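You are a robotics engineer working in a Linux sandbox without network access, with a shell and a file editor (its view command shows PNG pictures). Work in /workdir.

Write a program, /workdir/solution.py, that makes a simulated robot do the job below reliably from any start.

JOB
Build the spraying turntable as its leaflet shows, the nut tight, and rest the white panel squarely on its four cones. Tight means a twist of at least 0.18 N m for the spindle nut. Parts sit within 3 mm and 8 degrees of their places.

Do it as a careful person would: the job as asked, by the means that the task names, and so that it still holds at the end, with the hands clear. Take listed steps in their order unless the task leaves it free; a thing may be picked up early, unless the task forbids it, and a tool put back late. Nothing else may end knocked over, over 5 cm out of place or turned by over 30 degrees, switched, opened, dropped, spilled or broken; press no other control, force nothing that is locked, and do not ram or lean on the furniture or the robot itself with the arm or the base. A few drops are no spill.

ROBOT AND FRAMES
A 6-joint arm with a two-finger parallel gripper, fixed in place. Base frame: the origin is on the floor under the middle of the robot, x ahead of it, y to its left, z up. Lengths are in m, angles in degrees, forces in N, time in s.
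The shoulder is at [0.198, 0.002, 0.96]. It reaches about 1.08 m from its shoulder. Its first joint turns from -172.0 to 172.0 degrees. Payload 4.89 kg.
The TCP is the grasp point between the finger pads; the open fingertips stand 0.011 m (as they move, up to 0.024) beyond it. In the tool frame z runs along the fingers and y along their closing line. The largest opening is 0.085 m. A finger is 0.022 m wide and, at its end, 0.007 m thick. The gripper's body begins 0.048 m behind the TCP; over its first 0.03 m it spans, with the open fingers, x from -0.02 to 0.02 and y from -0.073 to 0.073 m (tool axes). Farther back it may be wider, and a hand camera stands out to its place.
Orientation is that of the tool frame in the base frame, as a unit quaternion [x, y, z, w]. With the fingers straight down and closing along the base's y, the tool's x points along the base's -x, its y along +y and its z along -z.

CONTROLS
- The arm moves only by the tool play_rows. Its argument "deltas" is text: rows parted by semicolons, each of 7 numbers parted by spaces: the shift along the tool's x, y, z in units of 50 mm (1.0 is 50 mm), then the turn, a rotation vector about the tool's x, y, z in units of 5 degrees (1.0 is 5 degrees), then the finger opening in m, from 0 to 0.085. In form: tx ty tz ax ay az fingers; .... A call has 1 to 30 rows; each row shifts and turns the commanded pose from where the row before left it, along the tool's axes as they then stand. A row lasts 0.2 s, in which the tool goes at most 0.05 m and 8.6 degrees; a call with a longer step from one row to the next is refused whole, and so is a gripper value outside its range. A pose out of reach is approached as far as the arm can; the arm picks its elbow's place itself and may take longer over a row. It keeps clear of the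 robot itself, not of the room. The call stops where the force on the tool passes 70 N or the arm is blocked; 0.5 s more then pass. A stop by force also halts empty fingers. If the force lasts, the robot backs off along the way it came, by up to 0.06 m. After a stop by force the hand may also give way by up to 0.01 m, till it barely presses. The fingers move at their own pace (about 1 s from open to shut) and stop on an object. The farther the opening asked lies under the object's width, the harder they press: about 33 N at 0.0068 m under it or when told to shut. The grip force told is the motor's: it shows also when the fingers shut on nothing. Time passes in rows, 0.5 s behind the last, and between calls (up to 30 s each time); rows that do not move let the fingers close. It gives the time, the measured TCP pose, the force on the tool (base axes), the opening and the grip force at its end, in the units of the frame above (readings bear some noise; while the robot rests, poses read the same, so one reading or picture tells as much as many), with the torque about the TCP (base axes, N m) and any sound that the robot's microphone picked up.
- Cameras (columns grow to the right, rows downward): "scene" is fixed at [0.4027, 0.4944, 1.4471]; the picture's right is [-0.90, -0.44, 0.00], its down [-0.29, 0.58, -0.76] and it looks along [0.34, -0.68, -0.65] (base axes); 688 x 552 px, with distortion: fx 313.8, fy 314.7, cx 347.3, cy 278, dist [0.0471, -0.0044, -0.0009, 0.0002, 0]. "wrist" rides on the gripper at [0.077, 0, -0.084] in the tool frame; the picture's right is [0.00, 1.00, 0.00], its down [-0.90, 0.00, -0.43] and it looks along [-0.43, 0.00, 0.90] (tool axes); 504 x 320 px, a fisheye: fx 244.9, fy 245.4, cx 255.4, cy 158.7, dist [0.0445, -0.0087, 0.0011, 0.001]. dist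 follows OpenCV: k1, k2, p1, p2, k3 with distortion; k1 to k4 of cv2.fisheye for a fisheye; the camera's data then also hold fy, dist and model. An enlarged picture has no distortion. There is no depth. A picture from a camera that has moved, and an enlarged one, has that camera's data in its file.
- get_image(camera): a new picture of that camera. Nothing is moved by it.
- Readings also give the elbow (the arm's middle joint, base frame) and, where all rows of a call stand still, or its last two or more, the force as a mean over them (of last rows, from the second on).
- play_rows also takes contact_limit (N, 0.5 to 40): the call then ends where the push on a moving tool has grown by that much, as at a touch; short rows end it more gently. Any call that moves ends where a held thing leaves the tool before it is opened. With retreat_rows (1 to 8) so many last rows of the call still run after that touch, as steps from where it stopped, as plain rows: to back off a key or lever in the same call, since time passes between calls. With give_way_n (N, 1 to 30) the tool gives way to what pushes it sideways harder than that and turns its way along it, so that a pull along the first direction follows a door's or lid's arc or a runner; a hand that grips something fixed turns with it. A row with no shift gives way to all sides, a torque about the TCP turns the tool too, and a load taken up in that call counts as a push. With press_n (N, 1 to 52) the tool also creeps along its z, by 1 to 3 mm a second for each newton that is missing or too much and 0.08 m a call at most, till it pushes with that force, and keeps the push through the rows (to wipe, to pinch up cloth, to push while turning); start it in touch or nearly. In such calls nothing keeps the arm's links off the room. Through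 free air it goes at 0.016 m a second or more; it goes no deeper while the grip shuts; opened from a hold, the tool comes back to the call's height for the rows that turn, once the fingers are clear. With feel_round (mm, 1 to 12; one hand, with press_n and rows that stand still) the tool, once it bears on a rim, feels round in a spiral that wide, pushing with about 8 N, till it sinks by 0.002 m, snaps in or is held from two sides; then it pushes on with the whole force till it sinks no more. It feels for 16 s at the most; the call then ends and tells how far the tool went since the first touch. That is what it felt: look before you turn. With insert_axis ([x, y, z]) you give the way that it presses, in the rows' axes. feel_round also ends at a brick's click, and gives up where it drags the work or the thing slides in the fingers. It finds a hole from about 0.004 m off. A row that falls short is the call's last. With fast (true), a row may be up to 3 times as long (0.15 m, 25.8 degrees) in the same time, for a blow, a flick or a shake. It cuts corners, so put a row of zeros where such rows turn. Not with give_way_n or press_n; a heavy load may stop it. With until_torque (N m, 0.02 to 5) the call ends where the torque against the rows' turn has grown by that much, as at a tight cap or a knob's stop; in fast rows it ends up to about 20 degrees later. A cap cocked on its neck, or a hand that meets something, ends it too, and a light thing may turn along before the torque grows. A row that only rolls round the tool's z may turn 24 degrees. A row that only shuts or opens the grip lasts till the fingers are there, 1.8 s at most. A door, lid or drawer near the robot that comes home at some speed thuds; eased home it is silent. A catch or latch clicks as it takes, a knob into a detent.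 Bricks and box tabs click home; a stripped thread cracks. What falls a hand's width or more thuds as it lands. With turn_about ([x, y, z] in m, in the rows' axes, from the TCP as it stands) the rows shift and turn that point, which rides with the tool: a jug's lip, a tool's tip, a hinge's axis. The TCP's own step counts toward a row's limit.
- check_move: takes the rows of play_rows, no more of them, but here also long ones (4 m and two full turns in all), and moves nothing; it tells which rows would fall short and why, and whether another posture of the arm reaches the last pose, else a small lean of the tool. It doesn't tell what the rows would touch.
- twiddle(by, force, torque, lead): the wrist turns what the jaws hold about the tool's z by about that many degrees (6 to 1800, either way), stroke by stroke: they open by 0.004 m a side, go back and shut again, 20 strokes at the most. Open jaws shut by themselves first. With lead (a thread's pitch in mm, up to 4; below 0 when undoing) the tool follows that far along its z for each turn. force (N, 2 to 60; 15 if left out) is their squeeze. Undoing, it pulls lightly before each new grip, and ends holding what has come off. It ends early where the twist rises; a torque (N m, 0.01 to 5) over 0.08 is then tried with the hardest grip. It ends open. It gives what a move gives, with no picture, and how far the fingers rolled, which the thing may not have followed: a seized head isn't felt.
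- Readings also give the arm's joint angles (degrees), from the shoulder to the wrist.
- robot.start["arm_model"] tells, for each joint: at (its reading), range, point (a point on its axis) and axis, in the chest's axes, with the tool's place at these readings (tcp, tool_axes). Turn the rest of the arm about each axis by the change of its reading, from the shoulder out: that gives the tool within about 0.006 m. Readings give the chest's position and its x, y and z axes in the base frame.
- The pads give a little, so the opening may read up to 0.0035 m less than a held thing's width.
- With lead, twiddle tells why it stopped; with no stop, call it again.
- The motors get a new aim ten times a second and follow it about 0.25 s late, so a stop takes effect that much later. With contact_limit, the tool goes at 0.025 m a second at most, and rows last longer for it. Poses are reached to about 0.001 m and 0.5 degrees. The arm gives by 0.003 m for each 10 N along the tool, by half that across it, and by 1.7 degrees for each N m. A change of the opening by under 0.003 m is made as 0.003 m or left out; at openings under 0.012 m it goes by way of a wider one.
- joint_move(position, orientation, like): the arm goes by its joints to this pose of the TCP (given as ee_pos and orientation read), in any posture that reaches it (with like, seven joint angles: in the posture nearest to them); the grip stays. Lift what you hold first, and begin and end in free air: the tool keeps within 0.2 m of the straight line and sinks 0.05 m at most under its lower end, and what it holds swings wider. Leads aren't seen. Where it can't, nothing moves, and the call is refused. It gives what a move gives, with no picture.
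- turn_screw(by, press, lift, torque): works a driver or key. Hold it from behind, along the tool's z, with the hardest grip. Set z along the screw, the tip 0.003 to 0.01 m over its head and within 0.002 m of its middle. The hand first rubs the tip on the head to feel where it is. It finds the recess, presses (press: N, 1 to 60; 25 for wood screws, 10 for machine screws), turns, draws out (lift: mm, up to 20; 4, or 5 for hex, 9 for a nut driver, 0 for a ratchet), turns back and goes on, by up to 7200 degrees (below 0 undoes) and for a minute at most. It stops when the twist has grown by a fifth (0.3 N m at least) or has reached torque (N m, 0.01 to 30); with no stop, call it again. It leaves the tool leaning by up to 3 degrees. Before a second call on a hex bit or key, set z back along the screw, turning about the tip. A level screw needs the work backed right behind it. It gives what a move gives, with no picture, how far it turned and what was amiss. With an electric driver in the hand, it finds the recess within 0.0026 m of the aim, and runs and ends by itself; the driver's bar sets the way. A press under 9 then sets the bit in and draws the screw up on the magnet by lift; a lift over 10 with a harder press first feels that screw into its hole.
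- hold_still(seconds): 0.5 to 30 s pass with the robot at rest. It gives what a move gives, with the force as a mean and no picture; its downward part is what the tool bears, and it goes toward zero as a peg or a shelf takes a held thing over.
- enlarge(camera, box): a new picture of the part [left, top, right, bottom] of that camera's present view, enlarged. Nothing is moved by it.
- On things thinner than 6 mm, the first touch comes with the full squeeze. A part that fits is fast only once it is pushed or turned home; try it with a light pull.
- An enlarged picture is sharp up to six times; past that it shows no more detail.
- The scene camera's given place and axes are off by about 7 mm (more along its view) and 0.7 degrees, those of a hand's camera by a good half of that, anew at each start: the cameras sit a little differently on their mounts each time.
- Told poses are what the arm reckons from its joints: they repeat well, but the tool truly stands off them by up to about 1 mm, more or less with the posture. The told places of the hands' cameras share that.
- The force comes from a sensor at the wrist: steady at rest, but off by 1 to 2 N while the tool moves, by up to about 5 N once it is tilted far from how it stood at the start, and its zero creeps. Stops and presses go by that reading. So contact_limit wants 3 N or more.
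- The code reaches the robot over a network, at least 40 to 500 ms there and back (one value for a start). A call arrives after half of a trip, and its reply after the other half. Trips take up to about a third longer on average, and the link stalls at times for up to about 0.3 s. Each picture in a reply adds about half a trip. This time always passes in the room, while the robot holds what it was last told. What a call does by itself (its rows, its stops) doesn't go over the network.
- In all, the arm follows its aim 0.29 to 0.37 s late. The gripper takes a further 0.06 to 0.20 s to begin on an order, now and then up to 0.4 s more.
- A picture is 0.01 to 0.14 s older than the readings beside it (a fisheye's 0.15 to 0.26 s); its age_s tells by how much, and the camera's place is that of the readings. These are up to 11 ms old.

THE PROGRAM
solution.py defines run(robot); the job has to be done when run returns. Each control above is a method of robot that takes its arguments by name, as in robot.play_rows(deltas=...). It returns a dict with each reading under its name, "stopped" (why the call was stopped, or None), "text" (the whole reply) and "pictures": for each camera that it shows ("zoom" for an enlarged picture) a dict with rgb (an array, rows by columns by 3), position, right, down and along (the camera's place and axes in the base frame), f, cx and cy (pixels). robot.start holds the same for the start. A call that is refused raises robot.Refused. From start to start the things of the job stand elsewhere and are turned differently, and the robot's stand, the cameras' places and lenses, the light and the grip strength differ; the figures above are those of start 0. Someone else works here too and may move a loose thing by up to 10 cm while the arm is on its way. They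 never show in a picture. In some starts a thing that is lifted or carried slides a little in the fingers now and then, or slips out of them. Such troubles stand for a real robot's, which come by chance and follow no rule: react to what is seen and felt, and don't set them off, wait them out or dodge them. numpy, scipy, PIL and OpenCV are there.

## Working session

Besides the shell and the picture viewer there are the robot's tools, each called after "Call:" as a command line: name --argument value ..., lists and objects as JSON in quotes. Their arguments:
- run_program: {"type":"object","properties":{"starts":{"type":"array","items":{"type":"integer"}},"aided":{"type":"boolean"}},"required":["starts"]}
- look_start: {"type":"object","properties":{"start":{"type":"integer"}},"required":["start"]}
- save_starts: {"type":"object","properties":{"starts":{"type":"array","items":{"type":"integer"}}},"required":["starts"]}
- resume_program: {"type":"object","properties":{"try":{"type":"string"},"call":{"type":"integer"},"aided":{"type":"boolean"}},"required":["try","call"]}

Start 0 reads:
clock: 0.0
ee_pos: [0.1986, -0.405, 1.0556]
orientation: [0.0, 1.0, 0.0, 0.0]
force: [0.0, 0.0, 0.0]
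ft_torque: [0.0, 0.0, 0.0]
finger_gap: 0.0851
grip_force: 0.1
joint angles: [-89.3, -10.5, 0.0, 112.3, 101.9, 90.0, -89.3]
elbow: [0.0659, 0.077, 1.378]
chest position: [0.0, -0.0, 0.96]
chest axes: [[1.0, 0.0, 0.0], [0.0, 1.0, 0.0], [0.0, 0.0, 1.0]]
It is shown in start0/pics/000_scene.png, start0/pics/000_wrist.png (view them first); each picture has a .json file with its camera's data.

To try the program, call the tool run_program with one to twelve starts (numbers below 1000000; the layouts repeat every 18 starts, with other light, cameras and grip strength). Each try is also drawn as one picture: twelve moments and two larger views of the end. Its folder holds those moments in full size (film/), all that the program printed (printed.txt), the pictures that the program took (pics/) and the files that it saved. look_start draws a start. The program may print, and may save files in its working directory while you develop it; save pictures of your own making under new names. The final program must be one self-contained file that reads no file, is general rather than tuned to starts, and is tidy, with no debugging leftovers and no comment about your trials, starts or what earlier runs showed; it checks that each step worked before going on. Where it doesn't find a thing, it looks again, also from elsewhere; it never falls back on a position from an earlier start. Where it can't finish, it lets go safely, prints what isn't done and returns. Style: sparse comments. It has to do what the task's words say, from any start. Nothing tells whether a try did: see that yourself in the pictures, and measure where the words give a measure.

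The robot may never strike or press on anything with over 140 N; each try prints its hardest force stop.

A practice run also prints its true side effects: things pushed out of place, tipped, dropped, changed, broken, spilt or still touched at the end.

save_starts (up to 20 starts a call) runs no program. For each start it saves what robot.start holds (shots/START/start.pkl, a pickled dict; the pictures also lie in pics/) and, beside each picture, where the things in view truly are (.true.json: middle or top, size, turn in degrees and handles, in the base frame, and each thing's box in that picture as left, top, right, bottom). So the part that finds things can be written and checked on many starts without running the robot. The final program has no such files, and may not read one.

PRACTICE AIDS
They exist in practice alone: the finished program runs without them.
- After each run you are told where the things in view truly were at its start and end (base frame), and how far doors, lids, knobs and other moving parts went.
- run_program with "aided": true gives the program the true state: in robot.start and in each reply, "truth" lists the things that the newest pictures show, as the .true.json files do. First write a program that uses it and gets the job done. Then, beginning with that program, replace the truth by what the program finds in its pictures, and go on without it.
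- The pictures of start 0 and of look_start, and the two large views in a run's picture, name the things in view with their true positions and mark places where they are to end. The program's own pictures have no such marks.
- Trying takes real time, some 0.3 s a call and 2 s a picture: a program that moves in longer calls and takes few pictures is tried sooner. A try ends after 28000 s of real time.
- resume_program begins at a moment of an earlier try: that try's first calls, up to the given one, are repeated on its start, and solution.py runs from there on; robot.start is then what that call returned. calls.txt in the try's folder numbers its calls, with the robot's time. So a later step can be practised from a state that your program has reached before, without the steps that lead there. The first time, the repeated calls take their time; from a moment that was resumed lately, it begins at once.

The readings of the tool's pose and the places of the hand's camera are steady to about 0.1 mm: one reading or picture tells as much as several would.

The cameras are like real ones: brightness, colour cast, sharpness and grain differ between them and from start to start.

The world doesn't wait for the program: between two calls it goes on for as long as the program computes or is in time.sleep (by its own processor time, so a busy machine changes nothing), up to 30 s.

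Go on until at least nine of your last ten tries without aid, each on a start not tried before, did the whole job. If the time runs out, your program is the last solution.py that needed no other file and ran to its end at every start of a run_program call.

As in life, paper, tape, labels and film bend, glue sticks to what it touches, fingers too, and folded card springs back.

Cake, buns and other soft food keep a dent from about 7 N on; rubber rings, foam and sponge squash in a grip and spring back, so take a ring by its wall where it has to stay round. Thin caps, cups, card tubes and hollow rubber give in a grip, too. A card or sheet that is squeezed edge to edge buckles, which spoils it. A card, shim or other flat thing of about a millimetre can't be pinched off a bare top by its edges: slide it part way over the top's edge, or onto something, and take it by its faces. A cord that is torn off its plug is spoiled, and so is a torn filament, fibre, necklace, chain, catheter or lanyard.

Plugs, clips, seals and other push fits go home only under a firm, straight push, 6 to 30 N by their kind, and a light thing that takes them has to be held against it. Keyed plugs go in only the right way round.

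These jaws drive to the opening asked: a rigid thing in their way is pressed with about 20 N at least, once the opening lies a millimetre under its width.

```bash
cd /workdir; ls -laR . | head -50; cat start0/pics/*.json; nproc; free -g; python3 -c "import cv2, numpy, scipy; print(cv2.__version__, numpy.__version__, scipy.__version__)"
```

```text
.:
total 16
drwxr-xr-x  4 agent agent 4096 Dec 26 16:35 .
drwxr-xr-x 22 root  root  4096 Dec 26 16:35 ..
drwxr-xr-x  2 agent agent 4096 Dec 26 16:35 pics
drwxr-xr-x  3 agent agent 4096 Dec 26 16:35 start0

./pics:
total 8
drwxr-xr-x 2 agent agent 4096 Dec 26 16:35 .
drwxr-xr-x 4 agent agent 4096 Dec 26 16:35 ..

./start0:
total 12
drwxr-xr-x 3 agent agent 4096 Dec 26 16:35 .
drwxr-xr-x 4 agent agent 4096 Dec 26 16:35 ..
drwxr-xr-x 2 agent agent 4096 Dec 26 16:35 pics

./start0/pics:
total 744
drwxr-xr-x 2 agent agent   4096 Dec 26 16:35 .
drwxr-xr-x 3 agent agent   4096 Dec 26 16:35 ..
-rw-r--r-- 1 agent agent    277 Jan  1  1970 000_scene.json
-rw-r--r-- 1 agent agent 495669 Jan  1  1970 000_scene.png
-rw-r--r-- 1 agent agent    270 Jan  1  1970 000_wrist.json
-rw-r--r-- 1 agent agent 245096 Jan  1  1970 000_wrist.png
{"position": [0.4027, 0.4944, 1.4471], "right": [-0.8956, -0.4449, 0.0], "down": [-0.2876, 0.579, -0.7629], "along": [0.3394, -0.6832, -0.6465], "f": 313.8, "cx": 347.3, "cy": 278.0, "fy": 314.7, "dist": [0.0471, -0.0044, -0.0009, 0.0002, 0], "model": "radial", "age_s": 0.103}{"position": [0.121, -0.4043, 1.1397], "right": [0.0004, 1.0, 0.0012], "down": [0.9029, -0.0009, 0.4301], "along": [0.4301, 0.0009, -0.9029], "f": 244.9, "cx": 255.4, "cy": 158.7, "fy": 245.4, "dist": [0.0445, -0.0087, 0.0011, 0.001], "model": "fisheye", "age_s": 0.235}2
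               total        used        free      shared  buff/cache   available
Mem:               3           0           3           0           0           3
Swap:              0           0           0
4.12.0 2.3.5 1.16.1
```

View /workdir/start0/pics/000_scene.png

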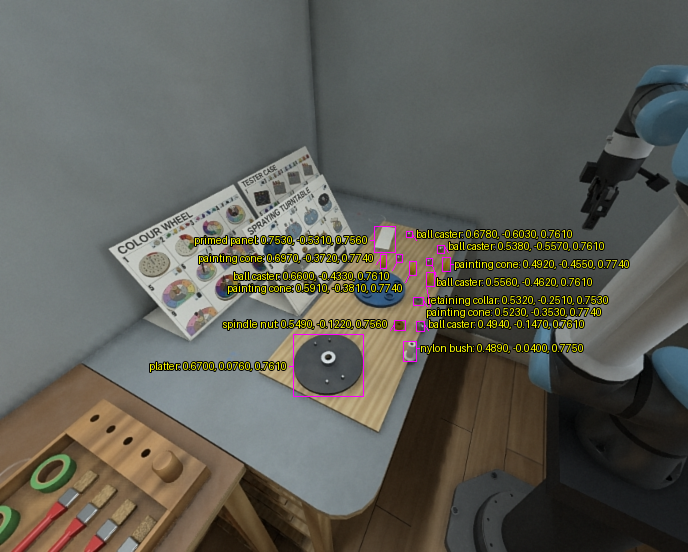

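View /workdir/start0/pics/000_wrist.png

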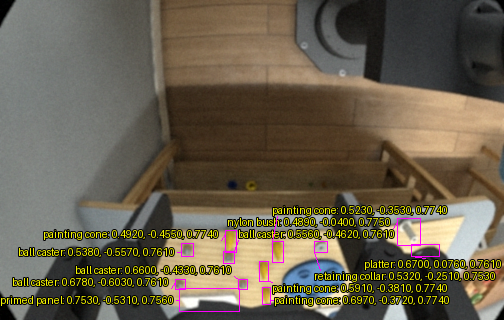

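Call:
save_starts --starts '[0,1,2,3,4,5,6,7,8,9,10,11,12,13,14,15,16,17]'

```text
shots/0: start.pkl, pics/000_scene.true.json, pics/000_wrist.true.json
shots/1: start.pkl, pics/000_scene.true.json, pics/000_wrist.true.json
shots/2: start.pkl, pics/000_scene.true.json, pics/000_wrist.true.json
shots/3: start.pkl, pics/000_scene.true.json, pics/000_wrist.true.json
shots/4: start.pkl, pics/000_scene.true.json, pics/000_wrist.true.json
shots/5: start.pkl, pics/000_scene.true.json, pics/000_wrist.true.json
shots/6: start.pkl, pics/000_scene.true.json, pics/000_wrist.true.json
shots/7: start.pkl, pics/000_scene.true.json, pics/000_wrist.true.json
shots/8: start.pkl, pics/000_scene.true.json, pics/000_wrist.true.json
shots/9: start.pkl, pics/000_scene.true.json, pics/000_wrist.true.json
shots/10: start.pkl, pics/000_scene.true.json, pics/000_wrist.true.json
shots/11: start.pkl, pics/000_scene.true.json, pics/000_wrist.true.json
shots/12: start.pkl, pics/000_scene.true.json, pics/000_wrist.true.json
shots/13: start.pkl, pics/000_scene.true.json, pics/000_wrist.true.json
shots/14: start.pkl, pics/000_scene.true.json, pics/000_wrist.true.json
shots/15: start.pkl, pics/000_scene.true.json, pics/000_wrist.true.json
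shots/16: start.pkl, pics/000_scene.true.json, pics/000_wrist.true.json
shots/17: start.pkl, pics/000_scene.true.json, pics/000_wrist.true.json
```

```bash
cd /workdir; ls shots/0 shots/0/pics; cat shots/0/pics/000_scene.true.json; echo; python3 -c "
import pickle
s=pickle.load(open('shots/0/start.pkl','rb'))
for k,v in s.items():
    if k=='pictures':
        for c,p in v.items(): print(c,{a:(b.shape if hasattr(b,'shape') and b.ndim==3 else b) for a,b in p.items()})
    else: print(k,v)
"
python3 -c "
import pickle,cv2,numpy as np
ims=[pickle.load(open(f'shots/{i}/start.pkl','rb'))['pictures']['scene']['rgb'] for i in range(18)]
for k in range(3):
    r=[np.hstack(ims[k*6+j*3:k*6+j*3+3]) for j in range(2)]
    cv2.imwrite(f'pics/m{k}.png',np.vstack(r)[:,:,::-1])
"
```

```text
shots/0:
pics
start.pkl

shots/0/pics:
000_scene.json
000_scene.png
000_scene.true.json
000_wrist.json
000_wrist.png
000_wrist.true.json
{"time_s": 0.0, "things": [{"name": "ball caster", "centre": [0.678, -0.603, 0.761], "size": [0.022, 0.022, 0.025], "yaw": -155.0, "tilt": 0, "foot_top_z": [0.749, 0.774], "box": [406, 231, 412, 237]}, {"name": "ball caster", "centre": [0.538, -0.557, 0.761], "size": [0.022, 0.022, 0.025], "yaw": -156.0, "tilt": 0, "foot_top_z": [0.749, 0.774], "box": [437, 245, 444, 253]}, {"name": "ball caster", "centre": [0.66, -0.433, 0.761], "size": [0.022, 0.022, 0.025], "yaw": -143.0, "tilt": 0, "foot_top_z": [0.749, 0.774], "box": [396, 254, 402, 262]}, {"name": "ball caster", "centre": [0.494, -0.147, 0.761], "size": [0.022, 0.022, 0.025], "yaw": -152.0, "tilt": 0, "foot_top_z": [0.749, 0.774], "box": [416, 321, 424, 331]}, {"name": "ball caster", "centre": [0.556, -0.462, 0.761], "size": [0.022, 0.022, 0.025], "yaw": 147.0, "tilt": 0, "foot_top_z": [0.749, 0.774], "box":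 [426, 258, 432, 265]}, {"name": "nylon bush", "centre": [0.489, -0.04, 0.775], "size": [0.034, 0.032, 0.052], "yaw": 94.0, "tilt": 0, "foot_top_z": [0.749, 0.801], "box": [403, 341, 416, 361]}, {"name": "platter", "centre": [0.67, 0.076, 0.761], "size": [0.18, 0.18, 0.025], "yaw": 135.0, "tilt": 0, "foot_top_z": [0.749, 0.774], "box": [293, 334, 363, 396]}, {"name": "retaining collar", "centre": [0.532, -0.251, 0.753], "size": [0.028, 0.027, 0.008], "yaw": 106.0, "tilt": 0, "foot_top_z": [0.749, 0.757], "box": [413, 297, 423, 305]}, {"name": "painting cone", "centre": [0.591, -0.381, 0.774], "size": [0.022, 0.022, 0.05], "yaw": 127.0, "tilt": 0, "foot_top_z": [0.749, 0.799], "box": [409, 261, 416, 275]}, {"name": "painting cone", "centre": [0.523, -0.353, 0.774], "size": [0.022, 0.022, 0.05], "yaw": 54.0, "tilt": 0, "foot_top_z": [0.749, 0.799], "box": [426, 272, 434, 286]}, {"name": "painting cone", "centre": [0.492, -0.455, 0.774], "size": [0.022, 0.022, 0.05], "yaw": 2.0, "tilt": 0, "foot_top_z": [0.749, 0.799], "box": [442, 257, 450, 271]}, {"name": "painting cone", "centre": [0.697, -0.372, 0.774], "size": [0.022, 0.022, 0.05], "yaw": -48.0, "tilt": 0, "foot_top_z": [0.749, 0.799], "box": [380, 254, 386, 268]}, {"name": "primed panel", "centre": [0.753, -0.531, 0.756], "size": [0.16, 0.056, 0.015], "yaw": 101.0, "tilt": 0, "foot_top_z": [0.749, 0.764], "box": [374, 226, 395, 252]}, {"name": "spindle nut", "centre": [0.549, -0.122, 0.756], "size": [0.03, 0.03, 0.014], "yaw": 179.0, "tilt": 0, "foot_top_z": [0.749, 0.763], "box": [394, 320, 405, 330]}]}
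stopped None
text clock: 0.0
ee_pos: [0.1986, -0.405, 1.0556]
orientation: [0.0, 1.0, 0.0, 0.0]
force: [0.0, 0.0, 0.0]
ft_torque: [0.0, 0.0, 0.0]
finger_gap: 0.0851
grip_force: 0.1
joint angles: [-89.3, -10.5, 0.0, 112.3, 101.9, 90.0, -89.3]
elbow: [0.0659, 0.077, 1.378]
chest position: [0.0, -0.0, 0.96]
chest axes: [[1.0, 0.0, 0.0], [0.0, 1.0, 0.0], [0.0, 0.0, 1.0]]
clock 0.0
ee_pos [0.1986, -0.405, 1.0556]
orientation [0.0, 1.0, 0.0, 0.0]
force [0.0, 0.0, 0.0]
ft_torque [0.0, 0.0, 0.0]
finger_gap 0.0851
grip_force 0.1
joint angles [-89.3, -10.5, 0.0, 112.3, 101.9, 90.0, -89.3]
elbow [0.0659, 0.077, 1.378]
chest position [0.0, -0.0, 0.96]
chest axes [[1.0, 0.0, 0.0], [0.0, 1.0, 0.0], [0.0, 0.0, 1.0]]
scene {'position': array([0.4027, 0.4944, 1.4471]), 'right': array([-0.8956, -0.4449,  0.    ]), 'down': array([-0.2876,  0.579 , -0.7629]), 'along': array([ 0.3394, -0.6832, -0.6465]), 'f': 313.8, 'cx': 347.3, 'cy': 278.0, 'fy': 314.7, 'dist': array([ 0.0471, -0.0044, -0.0009,  0.0002,  0.    ]), 'model': 'radial', 'age_s': 0.103, 'rgb': (552, 688, 3)}
wrist {'position': array([ 0.121 , -0.4043,  1.1397]), 'right': array([4.0e-04, 1.0e+00, 1.2e-03]), 'down': array([ 9.029e-01, -9.000e-04,  4.301e-01]), 'along': array([ 4.301e-01,  9.000e-04, -9.029e-01]), 'f': 244.9, 'cx': 255.4, 'cy': 158.7, 'fy': 245.4, 'dist': array([ 0.0445, -0.0087,  0.0011,  0.001 ]), 'model': 'fisheye', 'age_s': 0.235, 'rgb': (320, 504, 3)}
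arm_model {'at': [-89.32, -10.46, 0.0, 112.32, 101.86, 90.0, -89.31], 'range': [[-170.0, 170.0], [-95.0, 112.0], [0.0, 0.0], [2.0, 164.0], [-66.0, 273.0], [-170.0, 170.0], [-175.0, 175.0]], 'point': [[0.06, 0.0, 0.0], [0.198, 0.0016, 0.0], [0.198, 0.0016, 0.0], [0.0661, 0.0773, 0.4179], [0.0706, -0.3064, 0.3374], [0.1976, -0.3049, 0.3374], [0.1988, -0.4048, 0.2374]], 'axis': [[0.0, 0.0, 1.0], [0.9999, 0.0119, 0.0], [0.0, 0.0, 0.0], [0.9999, 0.0119, 0.0], [-0.9999, -0.0119, 0.0], [-0.0119, 0.9999, 0.0], [0.0001, 0.0, -1.0]], 'slides': [False, False, False, False, False, False, False], 'tcp': [0.1988, -0.4049, 0.0954], 'tool_axes': [[-1.0, 0.0001, -0.0001], [0.0001, 1.0, 0.0], [0.0001, 0.0, -1.0]]}
```

View /workdir/pics/m0.png

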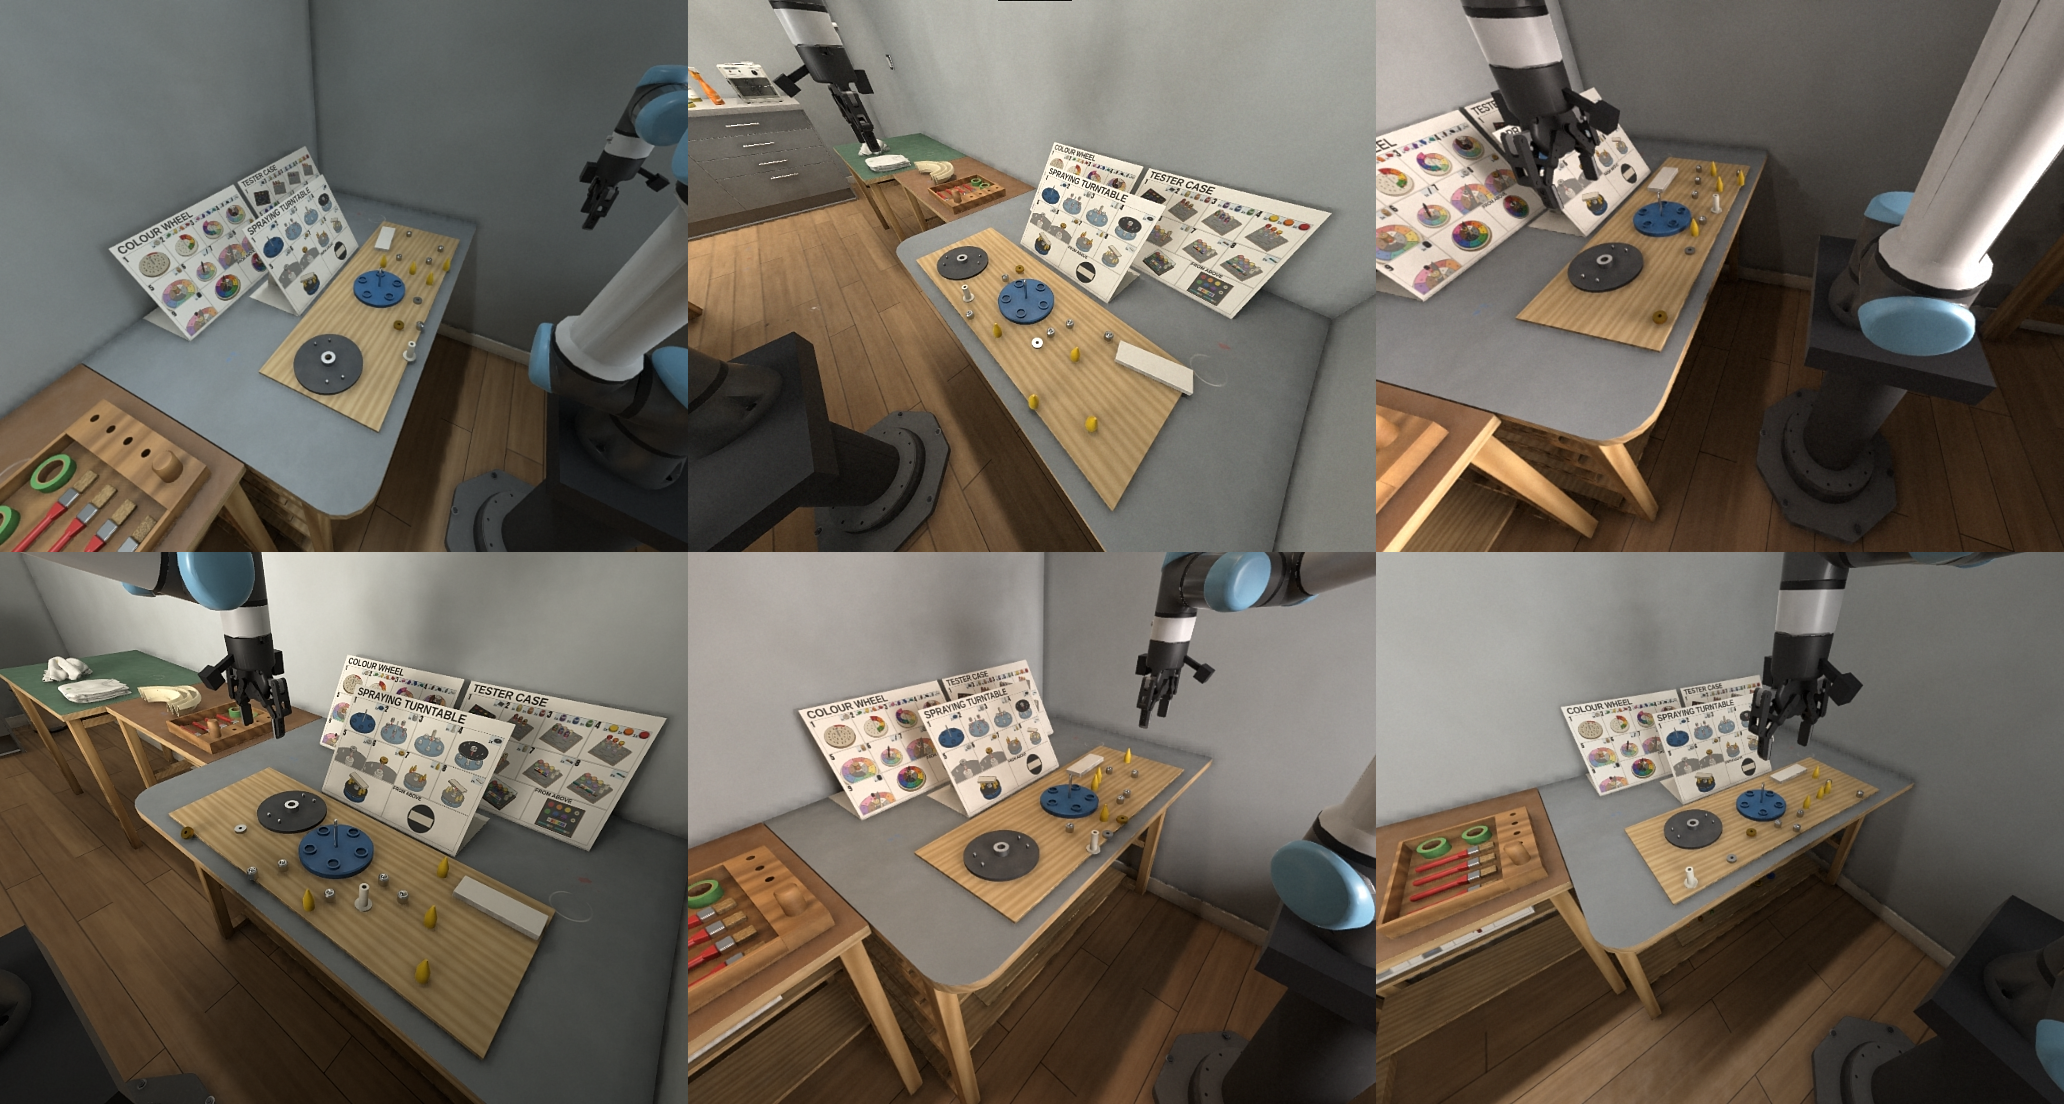

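View /workdir/pics/m1.png

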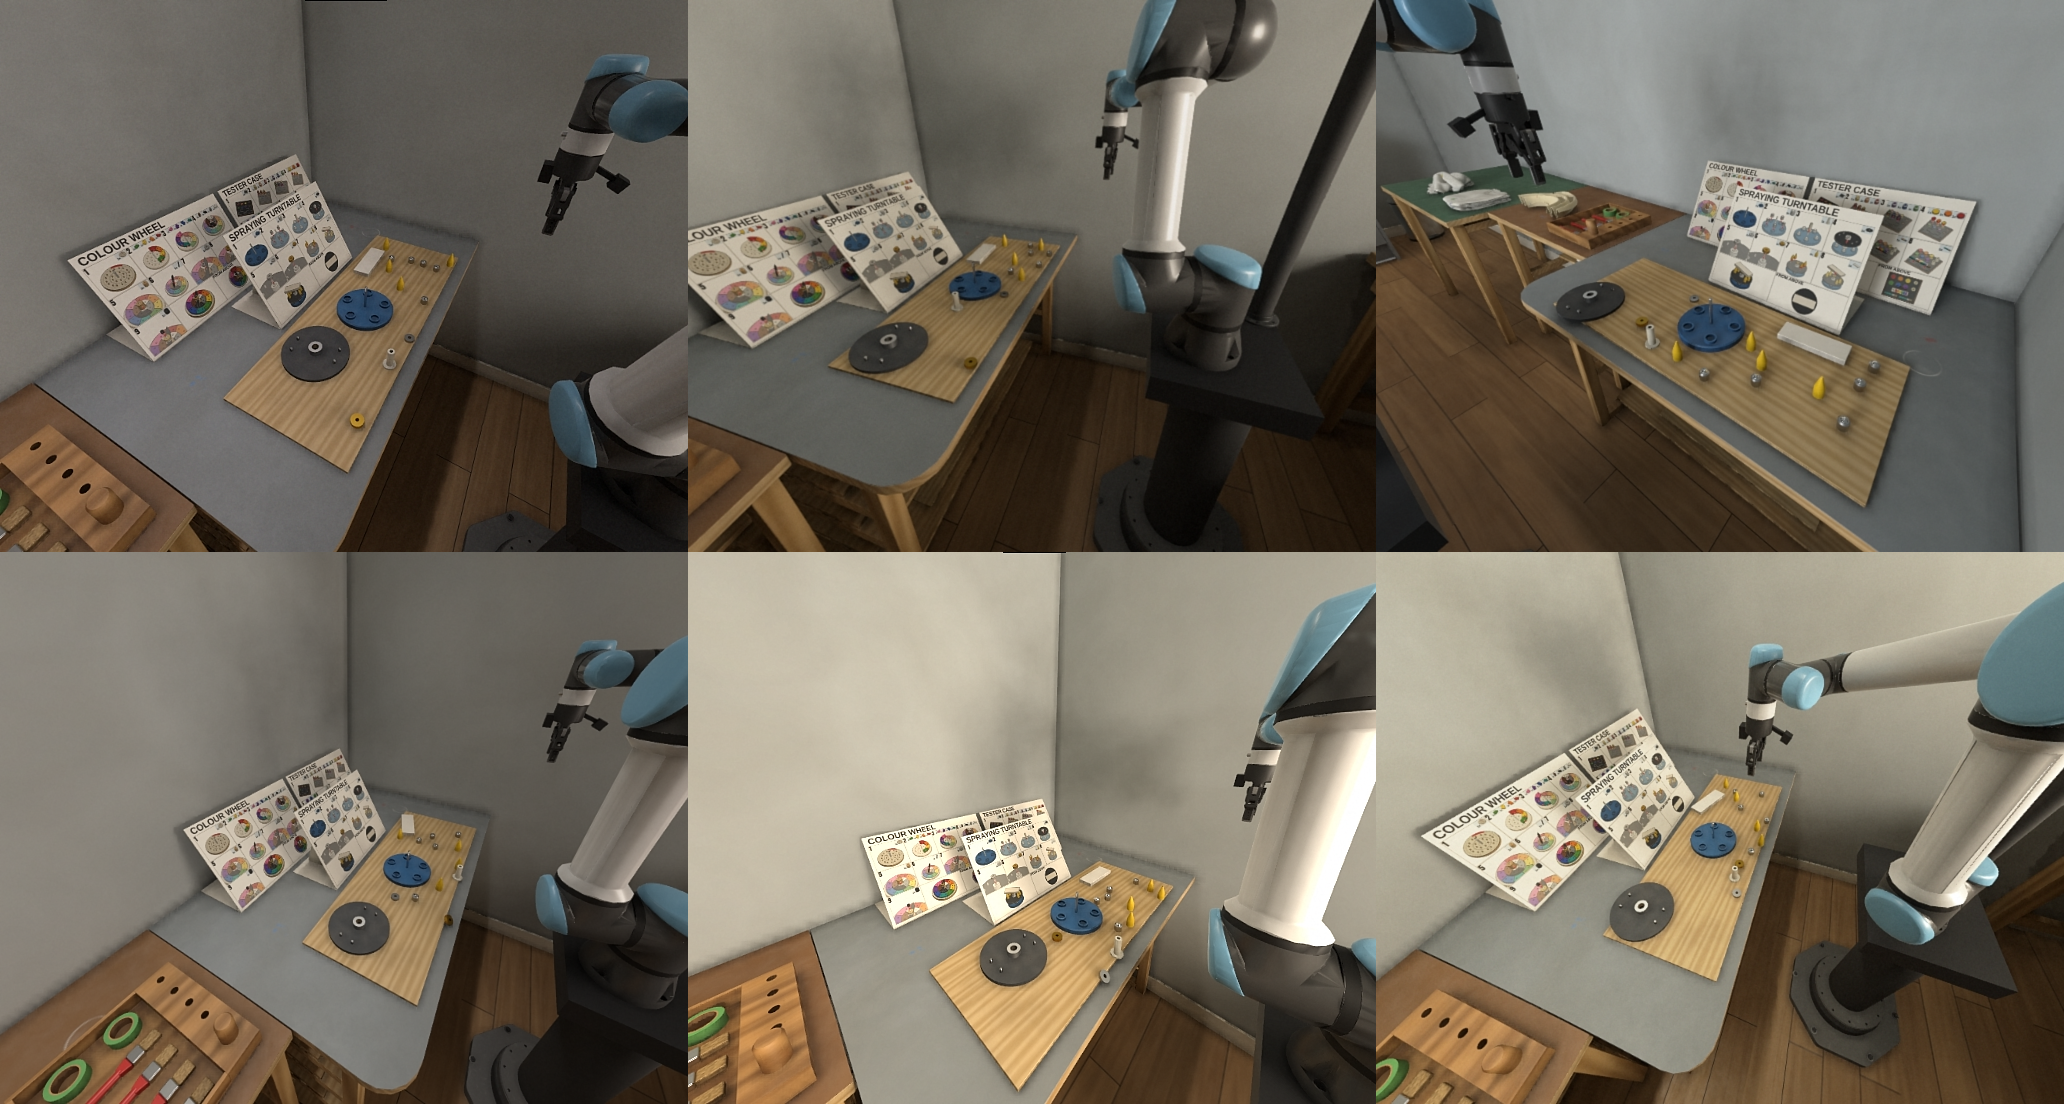

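View /workdir/pics/m2.png

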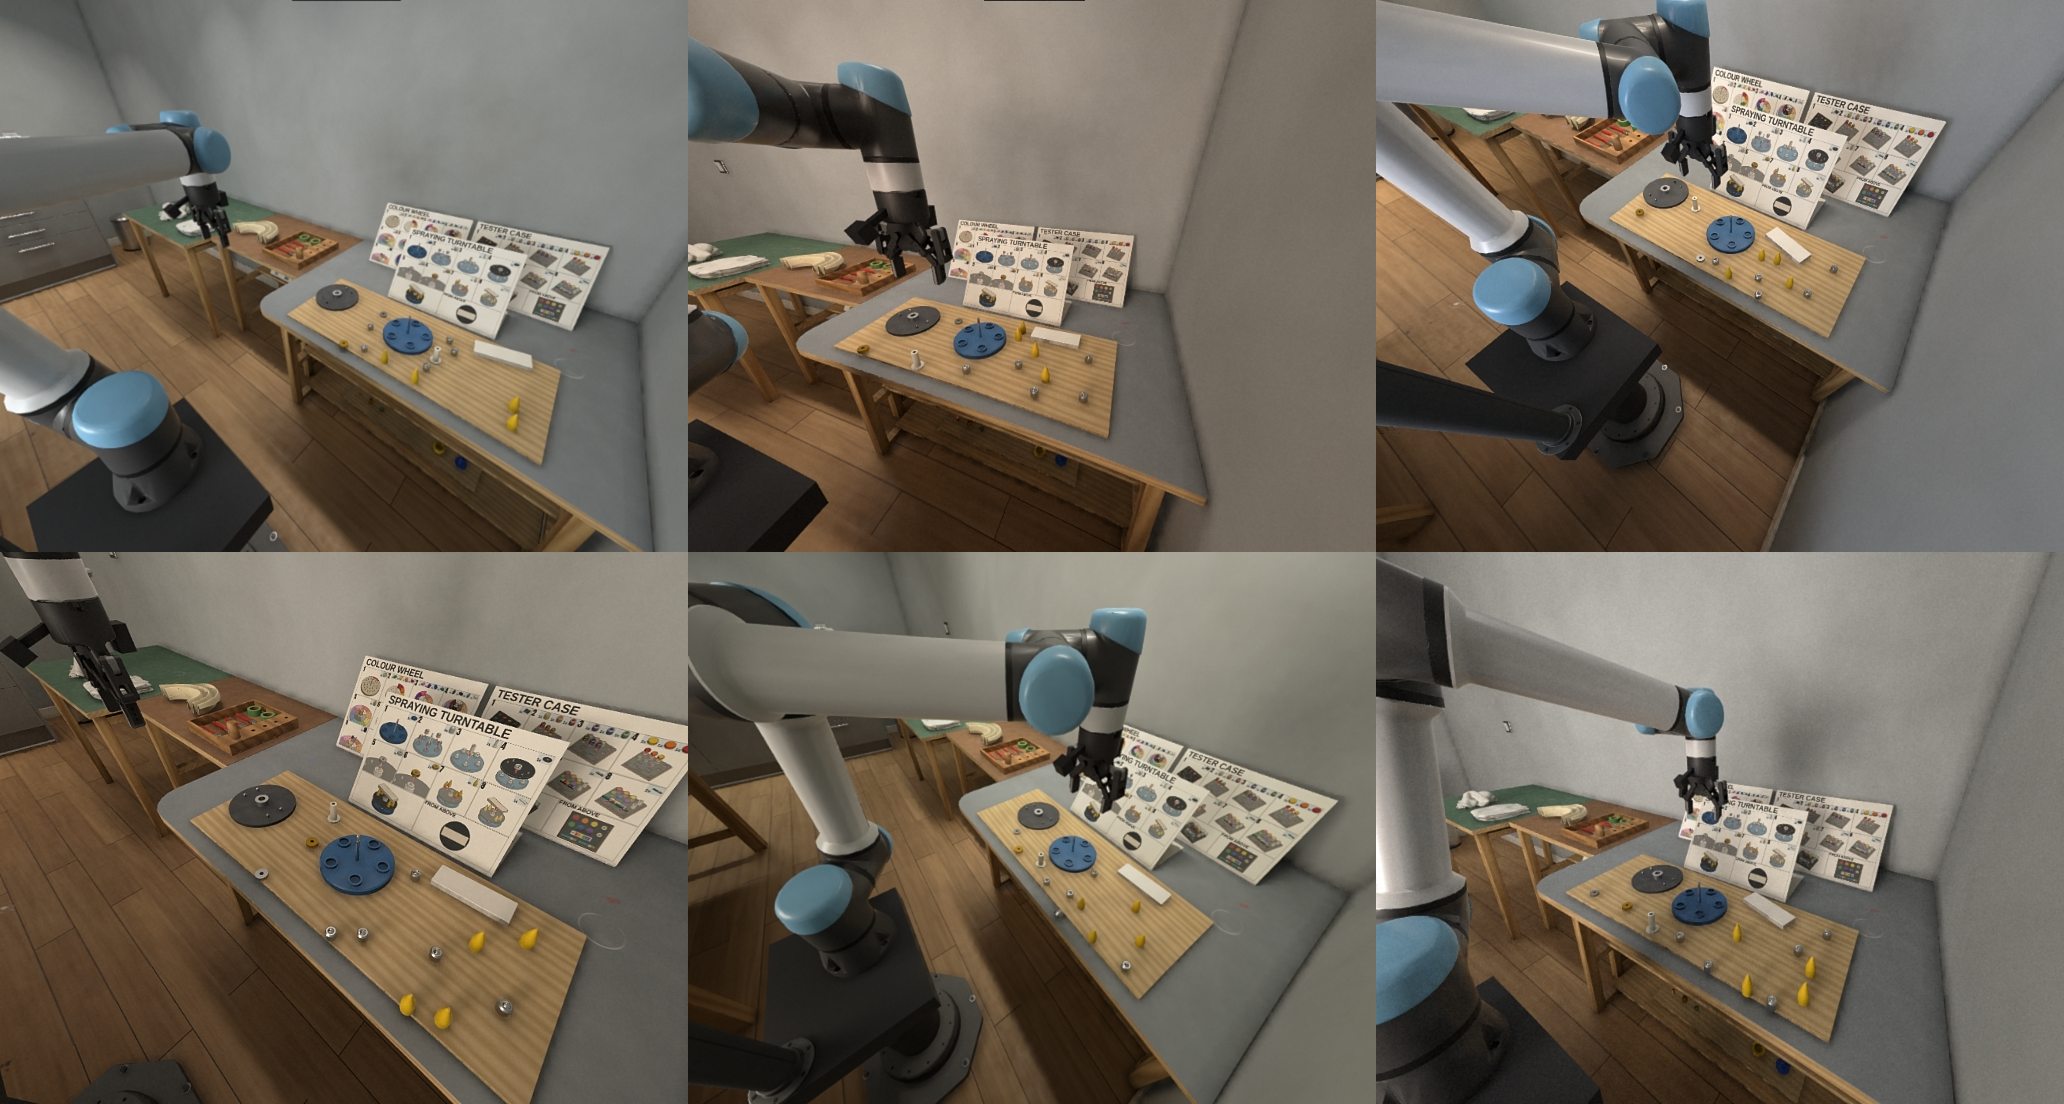

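```bash
cd /workdir; python3 -c "
import pickle,json,numpy as np
for i in range(18):
    s=pickle.load(open(f'shots/{i}/start.pkl','rb'))
    t=json.load(open(f'shots/{i}/pics/000_scene.true.json'))['things']
    print(i,s['ee_pos'],s['orientation'],s['joint angles'],s['chest position'],s['pictures']['scene']['position'], len(t), s['pictures']['scene']['f'],s['pictures']['wrist']['f'])
    for x in t:
        if x['name'] in('platter','primed panel') or x['name'] not in ('ball caster','nylon bush','retaining collar','painting cone','spindle nut'): print('    ',x['name'],x['centre'],x['size'],x['yaw'])
"
```

```text
0 [0.1986, -0.405, 1.0556] [0.0, 1.0, 0.0, 0.0] [-89.3, -10.5, 0.0, 112.3, 101.9, 90.0, -89.3] [0.0, -0.0, 0.96] [0.4027 0.4944 1.4471] 14 313.8 244.9
     platter [0.67, 0.076, 0.761] [0.18, 0.18, 0.025] 135.0
     primed panel [0.753, -0.531, 0.756] [0.16, 0.056, 0.015] 101.0
1 [0.5109, 0.2362, 1.1264] [0.0, 1.0, 0.0, 0.0] [12.4, -0.1, 0.0, 92.5, 92.5, 90.0, 12.4] [-0.0001, 0.0002, 0.96] [ 0.4039 -0.4957  1.2867] 14 219.8 244.9
     platter [0.608, 0.144, 0.761] [0.18, 0.18, 0.025] 141.0
     primed panel [0.754, -0.5, 0.756] [0.16, 0.056, 0.015] 111.0
2 [0.5459, 0.1268, 1.0542] [-0.001, 1.0, 0.0, 0.001] [-0.9, 0.2, 0.0, 102.9, 103.2, 90.0, -0.9] [0.0002, 0.0001, 0.96] [0.2215 0.4943 1.2869] 14 320.5 244.9
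     platter [0.664, -0.017, 0.761] [0.18, 0.18, 0.025] -95.0
     primed panel [0.707, -0.477, 0.756] [0.16, 0.056, 0.015] -87.0
3 [0.6124, 0.0409, 1.0248] [0.0, 1.0, 0.0, 0.0] [-9.8, 8.4, 0.0, 98.4, 106.8, 90.0, -9.8] [-0.0, 0.0, 0.9598] [ 0.2249 -0.4958  1.2874] 16 348.9 244.9
     platter [0.701, 0.093, 0.761] [0.18, 0.18, 0.025] 0.0
     primed panel [0.747, -0.437, 0.756] [0.16, 0.056, 0.015] 92.0
     turntable base [0.662, -0.097, 0.795] [0.17, 0.17, 0.092] -90.0
     turntable parts board [0.652, -0.097, 0.744] [0.85, 0.33, 0.009] -90.0
4 [0.5231, -0.1297, 1.0288] [0.0, 1.0, 0.0, 0.0] [-31.8, -1.8, 0.0, 108.7, 106.9, 90.0, -31.9] [0.0001, -0.0001, 0.96] [0.2242 0.6448 1.2877] 16 353.0 244.9
     platter [0.696, 0.201, 0.761] [0.18, 0.18, 0.025] -107.0
     primed panel [0.807, -0.327, 0.756] [0.16, 0.056, 0.015] -87.0
     turntable base [0.712, -0.097, 0.795] [0.17, 0.17, 0.092] -90.0
     turntable parts board [0.702, -0.097, 0.744] [0.85, 0.33, 0.009] -90.0
5 [0.5221, 0.153, 1.0995] [0.0, 1.0, 0.0, 0.0] [2.3, -2.9, 0.0, 99.2, 96.3, 90.0, 2.3] [-0.0, -0.0002, 0.9601] [0.2251 0.4964 1.2872] 14 266.4 244.9
     platter [0.792, 0.203, 0.761] [0.18, 0.18, 0.025] -90.0
     primed panel [0.857, -0.277, 0.756] [0.16, 0.056, 0.015] -87.0
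6 [0.3335, -0.3218, 1.0961] [-0.002, 1.0, -0.002, -0.001] [-68.1, -12.2, 0.0, 107.7, 95.6, 90.1, -68.3] [0.0001, 0.0, 0.9599] [0.4033 0.4943 1.4474] 14 338.5 244.9
     platter [0.752, 0.013, 0.761] [0.18, 0.18, 0.025] -170.0
     primed panel [0.807, -0.427, 0.756] [0.16, 0.056, 0.015] -87.0
7 [0.3599, -0.536, 1.0582] [0.0, 1.0, 0.0, 0.0] [-73.3, 15.5, 0.0, 84.7, 100.2, 90.0, -73.4] [0.0001, -0.0001, 0.9601] [0.2223 0.6432 1.2885] 14 316.8 244.9
     platter [0.773, 0.182, 0.761] [0.18, 0.18, 0.025] -83.0
     primed panel [0.807, -0.377, 0.756] [0.16, 0.056, 0.015] -87.0
8 [0.5521, 0.1142, 1.1054] [0.0, 1.0, 0.0, 0.0] [-2.3, -0.4, 0.0, 95.9, 95.5, 90.0, -2.4] [0.0001, -0.0001, 0.9598] [ 0.2255 -0.6459  1.2881] 14 324.2 244.9
     platter [0.604, 0.097, 0.761] [0.18, 0.18, 0.025] -171.0
     primed panel [0.807, -0.477, 0.756] [0.16, 0.056, 0.015] -87.0
9 [0.2884, -0.4807, 1.13] [0.0, 1.0, 0.001, 0.001] [-79.2, 3.1, 0.0, 88.6, 91.7, 89.9, -79.3] [-0.0001, 0.0002, 0.9599] [0.4034 0.644  1.448 ] 14 280.3 244.9
     platter [0.651, 0.156, 0.761] [0.18, 0.18, 0.025] -98.0
     primed panel [0.713, -0.443, 0.756] [0.16, 0.056, 0.015] 111.0
10 [0.2751, -0.5028, 1.0756] [0.0, 1.0, 0.001, -0.001] [-81.0, 6.0, 0.0, 93.5, 99.4, 90.1, -81.0] [-0.0, -0.0, 0.96] [0.2253 0.4944 1.2899] 14 246.7 244.9
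     platter [0.642, 0.153, 0.761] [0.18, 0.18, 0.025] -90.0
     primed panel [0.697, -0.367, 0.756] [0.16, 0.056, 0.015] 88.0
11 [0.5565, -0.2091, 1.0233] [-0.001, 1.0, -0.001, 0.0] [-37.3, 6.4, 0.0, 100.9, 107.4, 90.0, -37.3] [0.0001, 0.0, 0.96] [0.402  0.4945 1.4467] 16 253.0 244.9
     platter [0.754, 0.23, 0.761] [0.18, 0.18, 0.025] -4.0
     primed panel [0.765, -0.297, 0.756] [0.16, 0.056, 0.015] -109.0
     turntable base [0.662, -0.097, 0.795] [0.17, 0.17, 0.092] -90.0
     turntable parts board [0.652, -0.097, 0.744] [0.85, 0.33, 0.009] -90.0
12 [0.4013, 0.2425, 1.1248] [0.0, 1.0, 0.0, 0.001] [16.7, -13.0, 0.0, 104.1, 91.2, 90.0, 16.7] [0.0002, 0.0, 0.96] [ 0.0554 -0.4957  1.4481] 14 287.6 244.9
     platter [0.789, 0.144, 0.761] [0.18, 0.18, 0.025] -19.0
     primed panel [0.867, -0.471, 0.756] [0.16, 0.056, 0.015] 104.0
13 [0.3843, -0.288, 1.0946] [-0.001, 1.0, 0.0, 0.0] [-59.7, -10.5, 0.0, 106.5, 96.1, 90.0, -59.7] [-0.0001, 0.0, 0.9599] [ 0.057  -0.6475  1.289 ] 16 249.0 244.9
     platter [0.627, 0.043, 0.761] [0.18, 0.18, 0.025] -108.0
     primed panel [0.707, -0.477, 0.756] [0.16, 0.056, 0.015] -87.0
     turntable base [0.612, -0.247, 0.795] [0.17, 0.17, 0.092] -90.0
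     turntable parts board [0.602, -0.247, 0.744] [0.85, 0.33, 0.009] -90.0
14 [0.4925, -0.1314, 1.0479] [-0.001, 1.0, 0.0, 0.0] [-34.2, -6.7, 0.0, 110.3, 103.6, 90.0, -34.2] [0.0001, 0.0001, 0.96] [ 0.054  -0.4974  1.4458] 16 268.7 244.9
     platter [0.663, 0.192, 0.761] [0.18, 0.18, 0.025] 165.0
     primed panel [0.672, -0.336, 0.756] [0.16, 0.056, 0.015] 71.0
     turntable base [0.612, -0.147, 0.795] [0.17, 0.17, 0.092] -90.0
     turntable parts board [0.602, -0.147, 0.744] [0.85, 0.33, 0.009] -90.0
15 [0.5414, 0.1442, 1.0662] [0.0, 1.0, 0.0, 0.0] [1.2, 0.0, 0.0, 101.3, 101.3, 90.0, 1.2] [0.0001, 0.0, 0.9598] [ 0.4045 -0.496   1.2869] 14 309.4 244.9
     platter [0.751, 0.135, 0.761] [0.18, 0.18, 0.025] -96.0
     primed panel [0.857, -0.427, 0.756] [0.16, 0.056, 0.015] -87.0
16 [0.5966, -0.1823, 1.1222] [0.0, 1.0, -0.001, 0.0] [-32.5, 8.0, 0.0, 84.5, 92.5, 90.0, -32.5] [0.0001, 0.0002, 0.9601] [ 0.2235 -0.495   1.4469] 16 257.1 244.9
     platter [0.742, 0.203, 0.761] [0.18, 0.18, 0.025] -90.0
     primed panel [0.807, -0.277, 0.756] [0.16, 0.056, 0.015] -87.0
     turntable base [0.712, -0.047, 0.795] [0.17, 0.17, 0.092] -90.0
     turntable parts board [0.702, -0.047, 0.744] [0.85, 0.33, 0.009] -90.0
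17 [0.6311, -0.0554, 1.0484] [0.0, 1.0, 0.0, -0.001] [-19.1, 10.3, 0.0, 92.6, 102.8, 90.0, -19.1] [0.0002, 0.0, 0.9601] [ 0.0564 -0.496   1.2893] 16 279.4 244.9
     platter [0.656, 0.176, 0.761] [0.18, 0.18, 0.025] -95.0
     primed panel [0.706, -0.232, 0.756] [0.16, 0.056, 0.015] -108.0
     turntable base [0.612, -0.047, 0.795] [0.17, 0.17, 0.092] -90.0
     turntable parts board [0.602, -0.047, 0.744] [0.85, 0.33, 0.009] -90.0
```

```bash
cd /workdir; cat > solution.py <<'EOF'
import numpy as np, cv2, time
from scipy.spatial.transform import Rotation as Rot

def run(robot):
    def save(n, r, cam):
        p = r['pictures'][cam]
        print(n, {k: (v.shape if k == 'rgb' else v) for k, v in p.items()})
    r = robot.enlarge(camera='scene', box=[345, 130, 575, 325]); print(r['text']); save('a', r, 'zoom')
    for box in ([365, 140, 470, 225], [450, 165, 570, 260], [350, 185, 460, 280], [420, 215, 540, 320],
                [310, 270, 410, 350], [220, 210, 350, 310], [300, 350, 400, 400], [420, 360, 550, 420]):
        r = robot.enlarge(camera='scene', box=box)
    R = Rot.from_euler('y', 180 - 35, degrees=True)
    r = robot.joint_move(position=[0.72, -0.13, 0.98], orientation=list(R.as_quat()))
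    print(r['text'])
    r = robot.get_image(camera='wrist'); print(r['text']); save('w', r, 'wrist')
    r = robot.enlarge(camera='wrist', box=[100, 0, 400, 220]); save('w', r, 'zoom')
    r = robot.play_rows(deltas='0 0 0 0 0 0 0.085'); print(r['text'], r.keys(), r['pictures'].keys())
EOF
```

```text
(no output)
```

Call:
run_program --starts '[15]' --aided true

```text
start 15: the program ran to its end; ended at 5 s after 13 calls; force stops 0; side effects: none; picture: runs/002_start15/film.png
truly, at the start (base frame, m): ball caster middle [0.691, -0.437, 0.761], turned 33.0 degrees; ball caster middle [0.633, -0.32, 0.761], turned 71.0 degrees; ball caster middle [0.816, -0.317, 0.761], turned 46.0 degrees; ball caster middle [0.596, -0.275, 0.761], turned 0.0 degrees; ball caster middle [0.688, -0.555, 0.761], turned 79.0 degrees; nylon bush middle [0.841, -0.049, 0.775], turned 29.0 degrees; platter middle [0.751, 0.135, 0.761], turned -96.0 degrees; retaining collar middle [0.598, -0.063, 0.753], turned 57.0 degrees; painting cone middle [0.59, -0.445, 0.774], turned -69.0 degrees; painting cone middle [0.757, -0.481, 0.774], turned -145.0 degrees; painting cone middle [0.823, -0.545, 0.774], turned -102.0 degrees; painting cone middle [0.611, -0.494, 0.774], turned 122.0 degrees; primed panel middle [0.857, -0.427, 0.756], turned -87.0 degrees; spindle nut middle [0.736, -0.077, 0.756], turned 116.0 degrees
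truly, at the end (base frame, m): ball caster middle [0.691, -0.437, 0.761], turned 33.0 degrees; ball caster middle [0.633, -0.32, 0.761], turned 71.0 degrees; ball caster middle [0.816, -0.317, 0.761], turned 46.0 degrees; ball caster middle [0.596, -0.275, 0.761], turned 0.0 degrees; ball caster middle [0.688, -0.555, 0.761], turned 79.0 degrees; nylon bush middle [0.841, -0.049, 0.775], turned 29.0 degrees; platter middle [0.751, 0.135, 0.761], turned -96.0 degrees; retaining collar middle [0.598, -0.063, 0.753], turned 57.0 degrees; painting cone middle [0.59, -0.445, 0.774], turned -69.0 degrees; painting cone middle [0.757, -0.481, 0.774], turned -145.0 degrees; painting cone middle [0.823, -0.545, 0.774], turned -102.0 degrees; painting cone middle [0.611, -0.494, 0.774], turned 122.0 degrees; primed panel middle [0.857, -0.427, 0.756], turned -87.0 degrees; spindle nut middle [0.736, -0.077, 0.756], turned 116.0 degrees; turntable base middle [0.762, -0.197, 0.795], turned -90.0 degrees; turntable parts board middle [0.752, -0.197, 0.744], turned -90.0 degrees
2.84 times; it has an f, cx and cy of its own
a {'position': array([ 0.4045, -0.496 ,  1.2869]), 'right': array([ 0.6604, -0.7509,  0.    ]), 'down': array([-0.5103, -0.4488, -0.7336]), 'along': array([ 0.5509,  0.4845, -0.6796]), 'f': 879.6, 'cx': 31.1, 'cy': 414.6, 'age_s': 0.104, 'rgb': (548, 688, 3)}
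clock: 3.9
ee_pos: [0.7198, -0.1304, 0.9801]
orientation: [-0.001, 0.954, 0.0, 0.3]
force: [0.7, 0.7, 1.5]
ft_torque: [-0.1, 0.17, -0.08]
finger_gap: 0.0851
grip_force: 0.1
joint angles: [-28.5, 17.1, 0.0, 110.6, 159.2, 74.2, -24.2]
elbow: [0.1729, -0.0539, 1.3659]
chest position: [0.0001, 0.0, 0.9598]
chest axes: [[1.0, -0.0001, 0.0], [0.0001, 1.0, -0.0001], [0.0, 0.0001, 1.0]]
taken
w {'position': array([ 0.6091, -0.1317,  1.0049]), 'right': array([-0.005,  1.   , -0.002]), 'down': array([0.4927, 0.0041, 0.8702]), 'along': array([ 0.8702,  0.0034, -0.4927]), 'f': 244.9, 'cx': 255.4, 'cy': 158.7, 'fy': 245.4, 'dist': array([ 0.0445, -0.0087,  0.0011,  0.001 ]), 'model': 'fisheye', 'age_s': 0.186, 'rgb': (320, 504, 3)}
w {'position': array([ 0.6091, -0.1315,  1.0049]), 'right': array([-0.0047,  1.    , -0.0023]), 'down': array([0.4926, 0.0043, 0.8702]), 'along': array([ 0.8702,  0.003 , -0.4926]), 'f': 312.0, 'cx': 263.7, 'cy': 341.1, 'age_s': 0.177, 'rgb': (504, 504, 3)}
clock: 5.2
ee_pos: [0.7198, -0.1303, 0.98]
orientation: [-0.001, 0.954, -0.001, 0.3]
force: [0.8, 0.7, 1.5]
mean force: [0.74, 0.79, 1.36]
ft_torque: [-0.11, 0.18, -0.08]
finger_gap: 0.0851
grip_force: 0.0
joint angles: [-28.5, 17.1, 0.0, 110.6, 159.3, 74.3, -24.1]
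elbow: [0.173, -0.053, 1.366]
joints allow a turn about the tool's z of: [200.0, -150.0]
chest position: [0.0001, 0.0, 0.9598]
chest axes: [[1.0, 0.0, 0.0], [0.0, 1.0, 0.0], [0.0, 0.0, 1.0]] dict_keys(['stopped', 'text', 'clock', 'ee_pos', 'orientation', 'force', 'mean force', 'ft_torque', 'finger_gap', 'grip_force', 'joint angles', 'elbow', "joints allow a turn about the tool's z of", 'chest position', 'chest axes', 'truth', 'pictures']) dict_keys([])
```

```bash
cd /workdir; ls -R runs/002_start15; cat runs/002_start15/calls.txt; head -c 1500 runs/002_start15/printed.txt
```

```text
runs/002_start15:
calls.txt
film
film.png
pics
printed.txt
solution.py

runs/002_start15/film:
00_0s.png
01_0s.png
02_0s.png
03_5s.png
04_5s.png
05_5s.png
06_5s.png
07_5s.png
08_5s.png
09_5s.png
10_5s.png
11_5s.png

runs/002_start15/pics:
000_scene.json
000_scene.png
000_wrist.json
000_wrist.png
001_zoom.json
001_zoom.png
002_zoom.json
002_zoom.png
003_zoom.json
003_zoom.png
004_zoom.json
004_zoom.png
005_zoom.json
005_zoom.png
006_zoom.json
006_zoom.png
007_zoom.json
007_zoom.png
008_zoom.json
008_zoom.png
009_zoom.json
009_zoom.png
011_wrist.json
011_wrist.png
012_zoom.json
012_zoom.png
1 0.1 s enlarge
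2 0.3 s enlarge
3 0.5 s enlarge
4 0.7 s enlarge
5 0.9 s enlarge
6 1.1 s enlarge
7 1.3 s enlarge
8 1.5 s enlarge
9 1.7 s enlarge
10 3.9 s joint_move
11 4.0 s get_image
12 4.2 s enlarge
13 5.2 s play_rows
2.84 times; it has an f, cx and cy of its own
a {'position': array([ 0.4045, -0.496 ,  1.2869]), 'right': array([ 0.6604, -0.7509,  0.    ]), 'down': array([-0.5103, -0.4488, -0.7336]), 'along': array([ 0.5509,  0.4845, -0.6796]), 'f': 879.6, 'cx': 31.1, 'cy': 414.6, 'age_s': 0.104, 'rgb': (548, 688, 3)}
clock: 3.9
ee_pos: [0.7198, -0.1304, 0.9801]
orientation: [-0.001, 0.954, 0.0, 0.3]
force: [0.7, 0.7, 1.5]
ft_torque: [-0.1, 0.17, -0.08]
finger_gap: 0.0851
grip_force: 0.1
joint angles: [-28.5, 17.1, 0.0, 110.6, 159.2, 74.2, -24.2]
elbow: [0.1729, -0.0539, 1.3659]
chest position: [0.0001, 0.0, 0.9598]
chest axes: [[1.0, -0.0001, 0.0], [0.0001, 1.0, -0.0001], [0.0, 0.0001, 1.0]]
taken
w {'position': array([ 0.6091, -0.1317,  1.0049]), 'right': array([-0.005,  1.   , -0.002]), 'down': array([0.4927, 0.0041, 0.8702]), 'along': array([ 0.8702,  0.0034, -0.4927]), 'f': 244.9, 'cx': 255.4, 'cy': 158.7, 'fy': 245.4, 'dist': array([ 0.0445, -0.0087,  0.0011,  0.001 ]), 'model': 'fisheye', 'age_s': 0.186, 'rgb': (320, 504, 3)}
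w {'position': array([ 0.6091, -0.1315,  1.0049]), 'right': array([-0.0047,  1.    , -0.0023]), 'down': array([0.4926, 0.0043, 0.8702]), 'along': array([ 0.8702,  0.003 , -0.4926]), 'f': 312.0, 'cx': 263.7, 'cy': 341.1, 'age_s': 0.177, 'rgb': (504, 504, 3)}
clock: 5.2
ee_pos: [0.7198, -0.1303, 0.98]
orientation: [-0.001, 0.954, -0.001, 0.3]
force: [0.8, 0.7, 1.5]
mean force: [0.74, 0.79, 1.36]
ft_torque: [-0.11, 0.18, -0.08]
finger_gap: 0.0851
grip_force: 0.0
j
```

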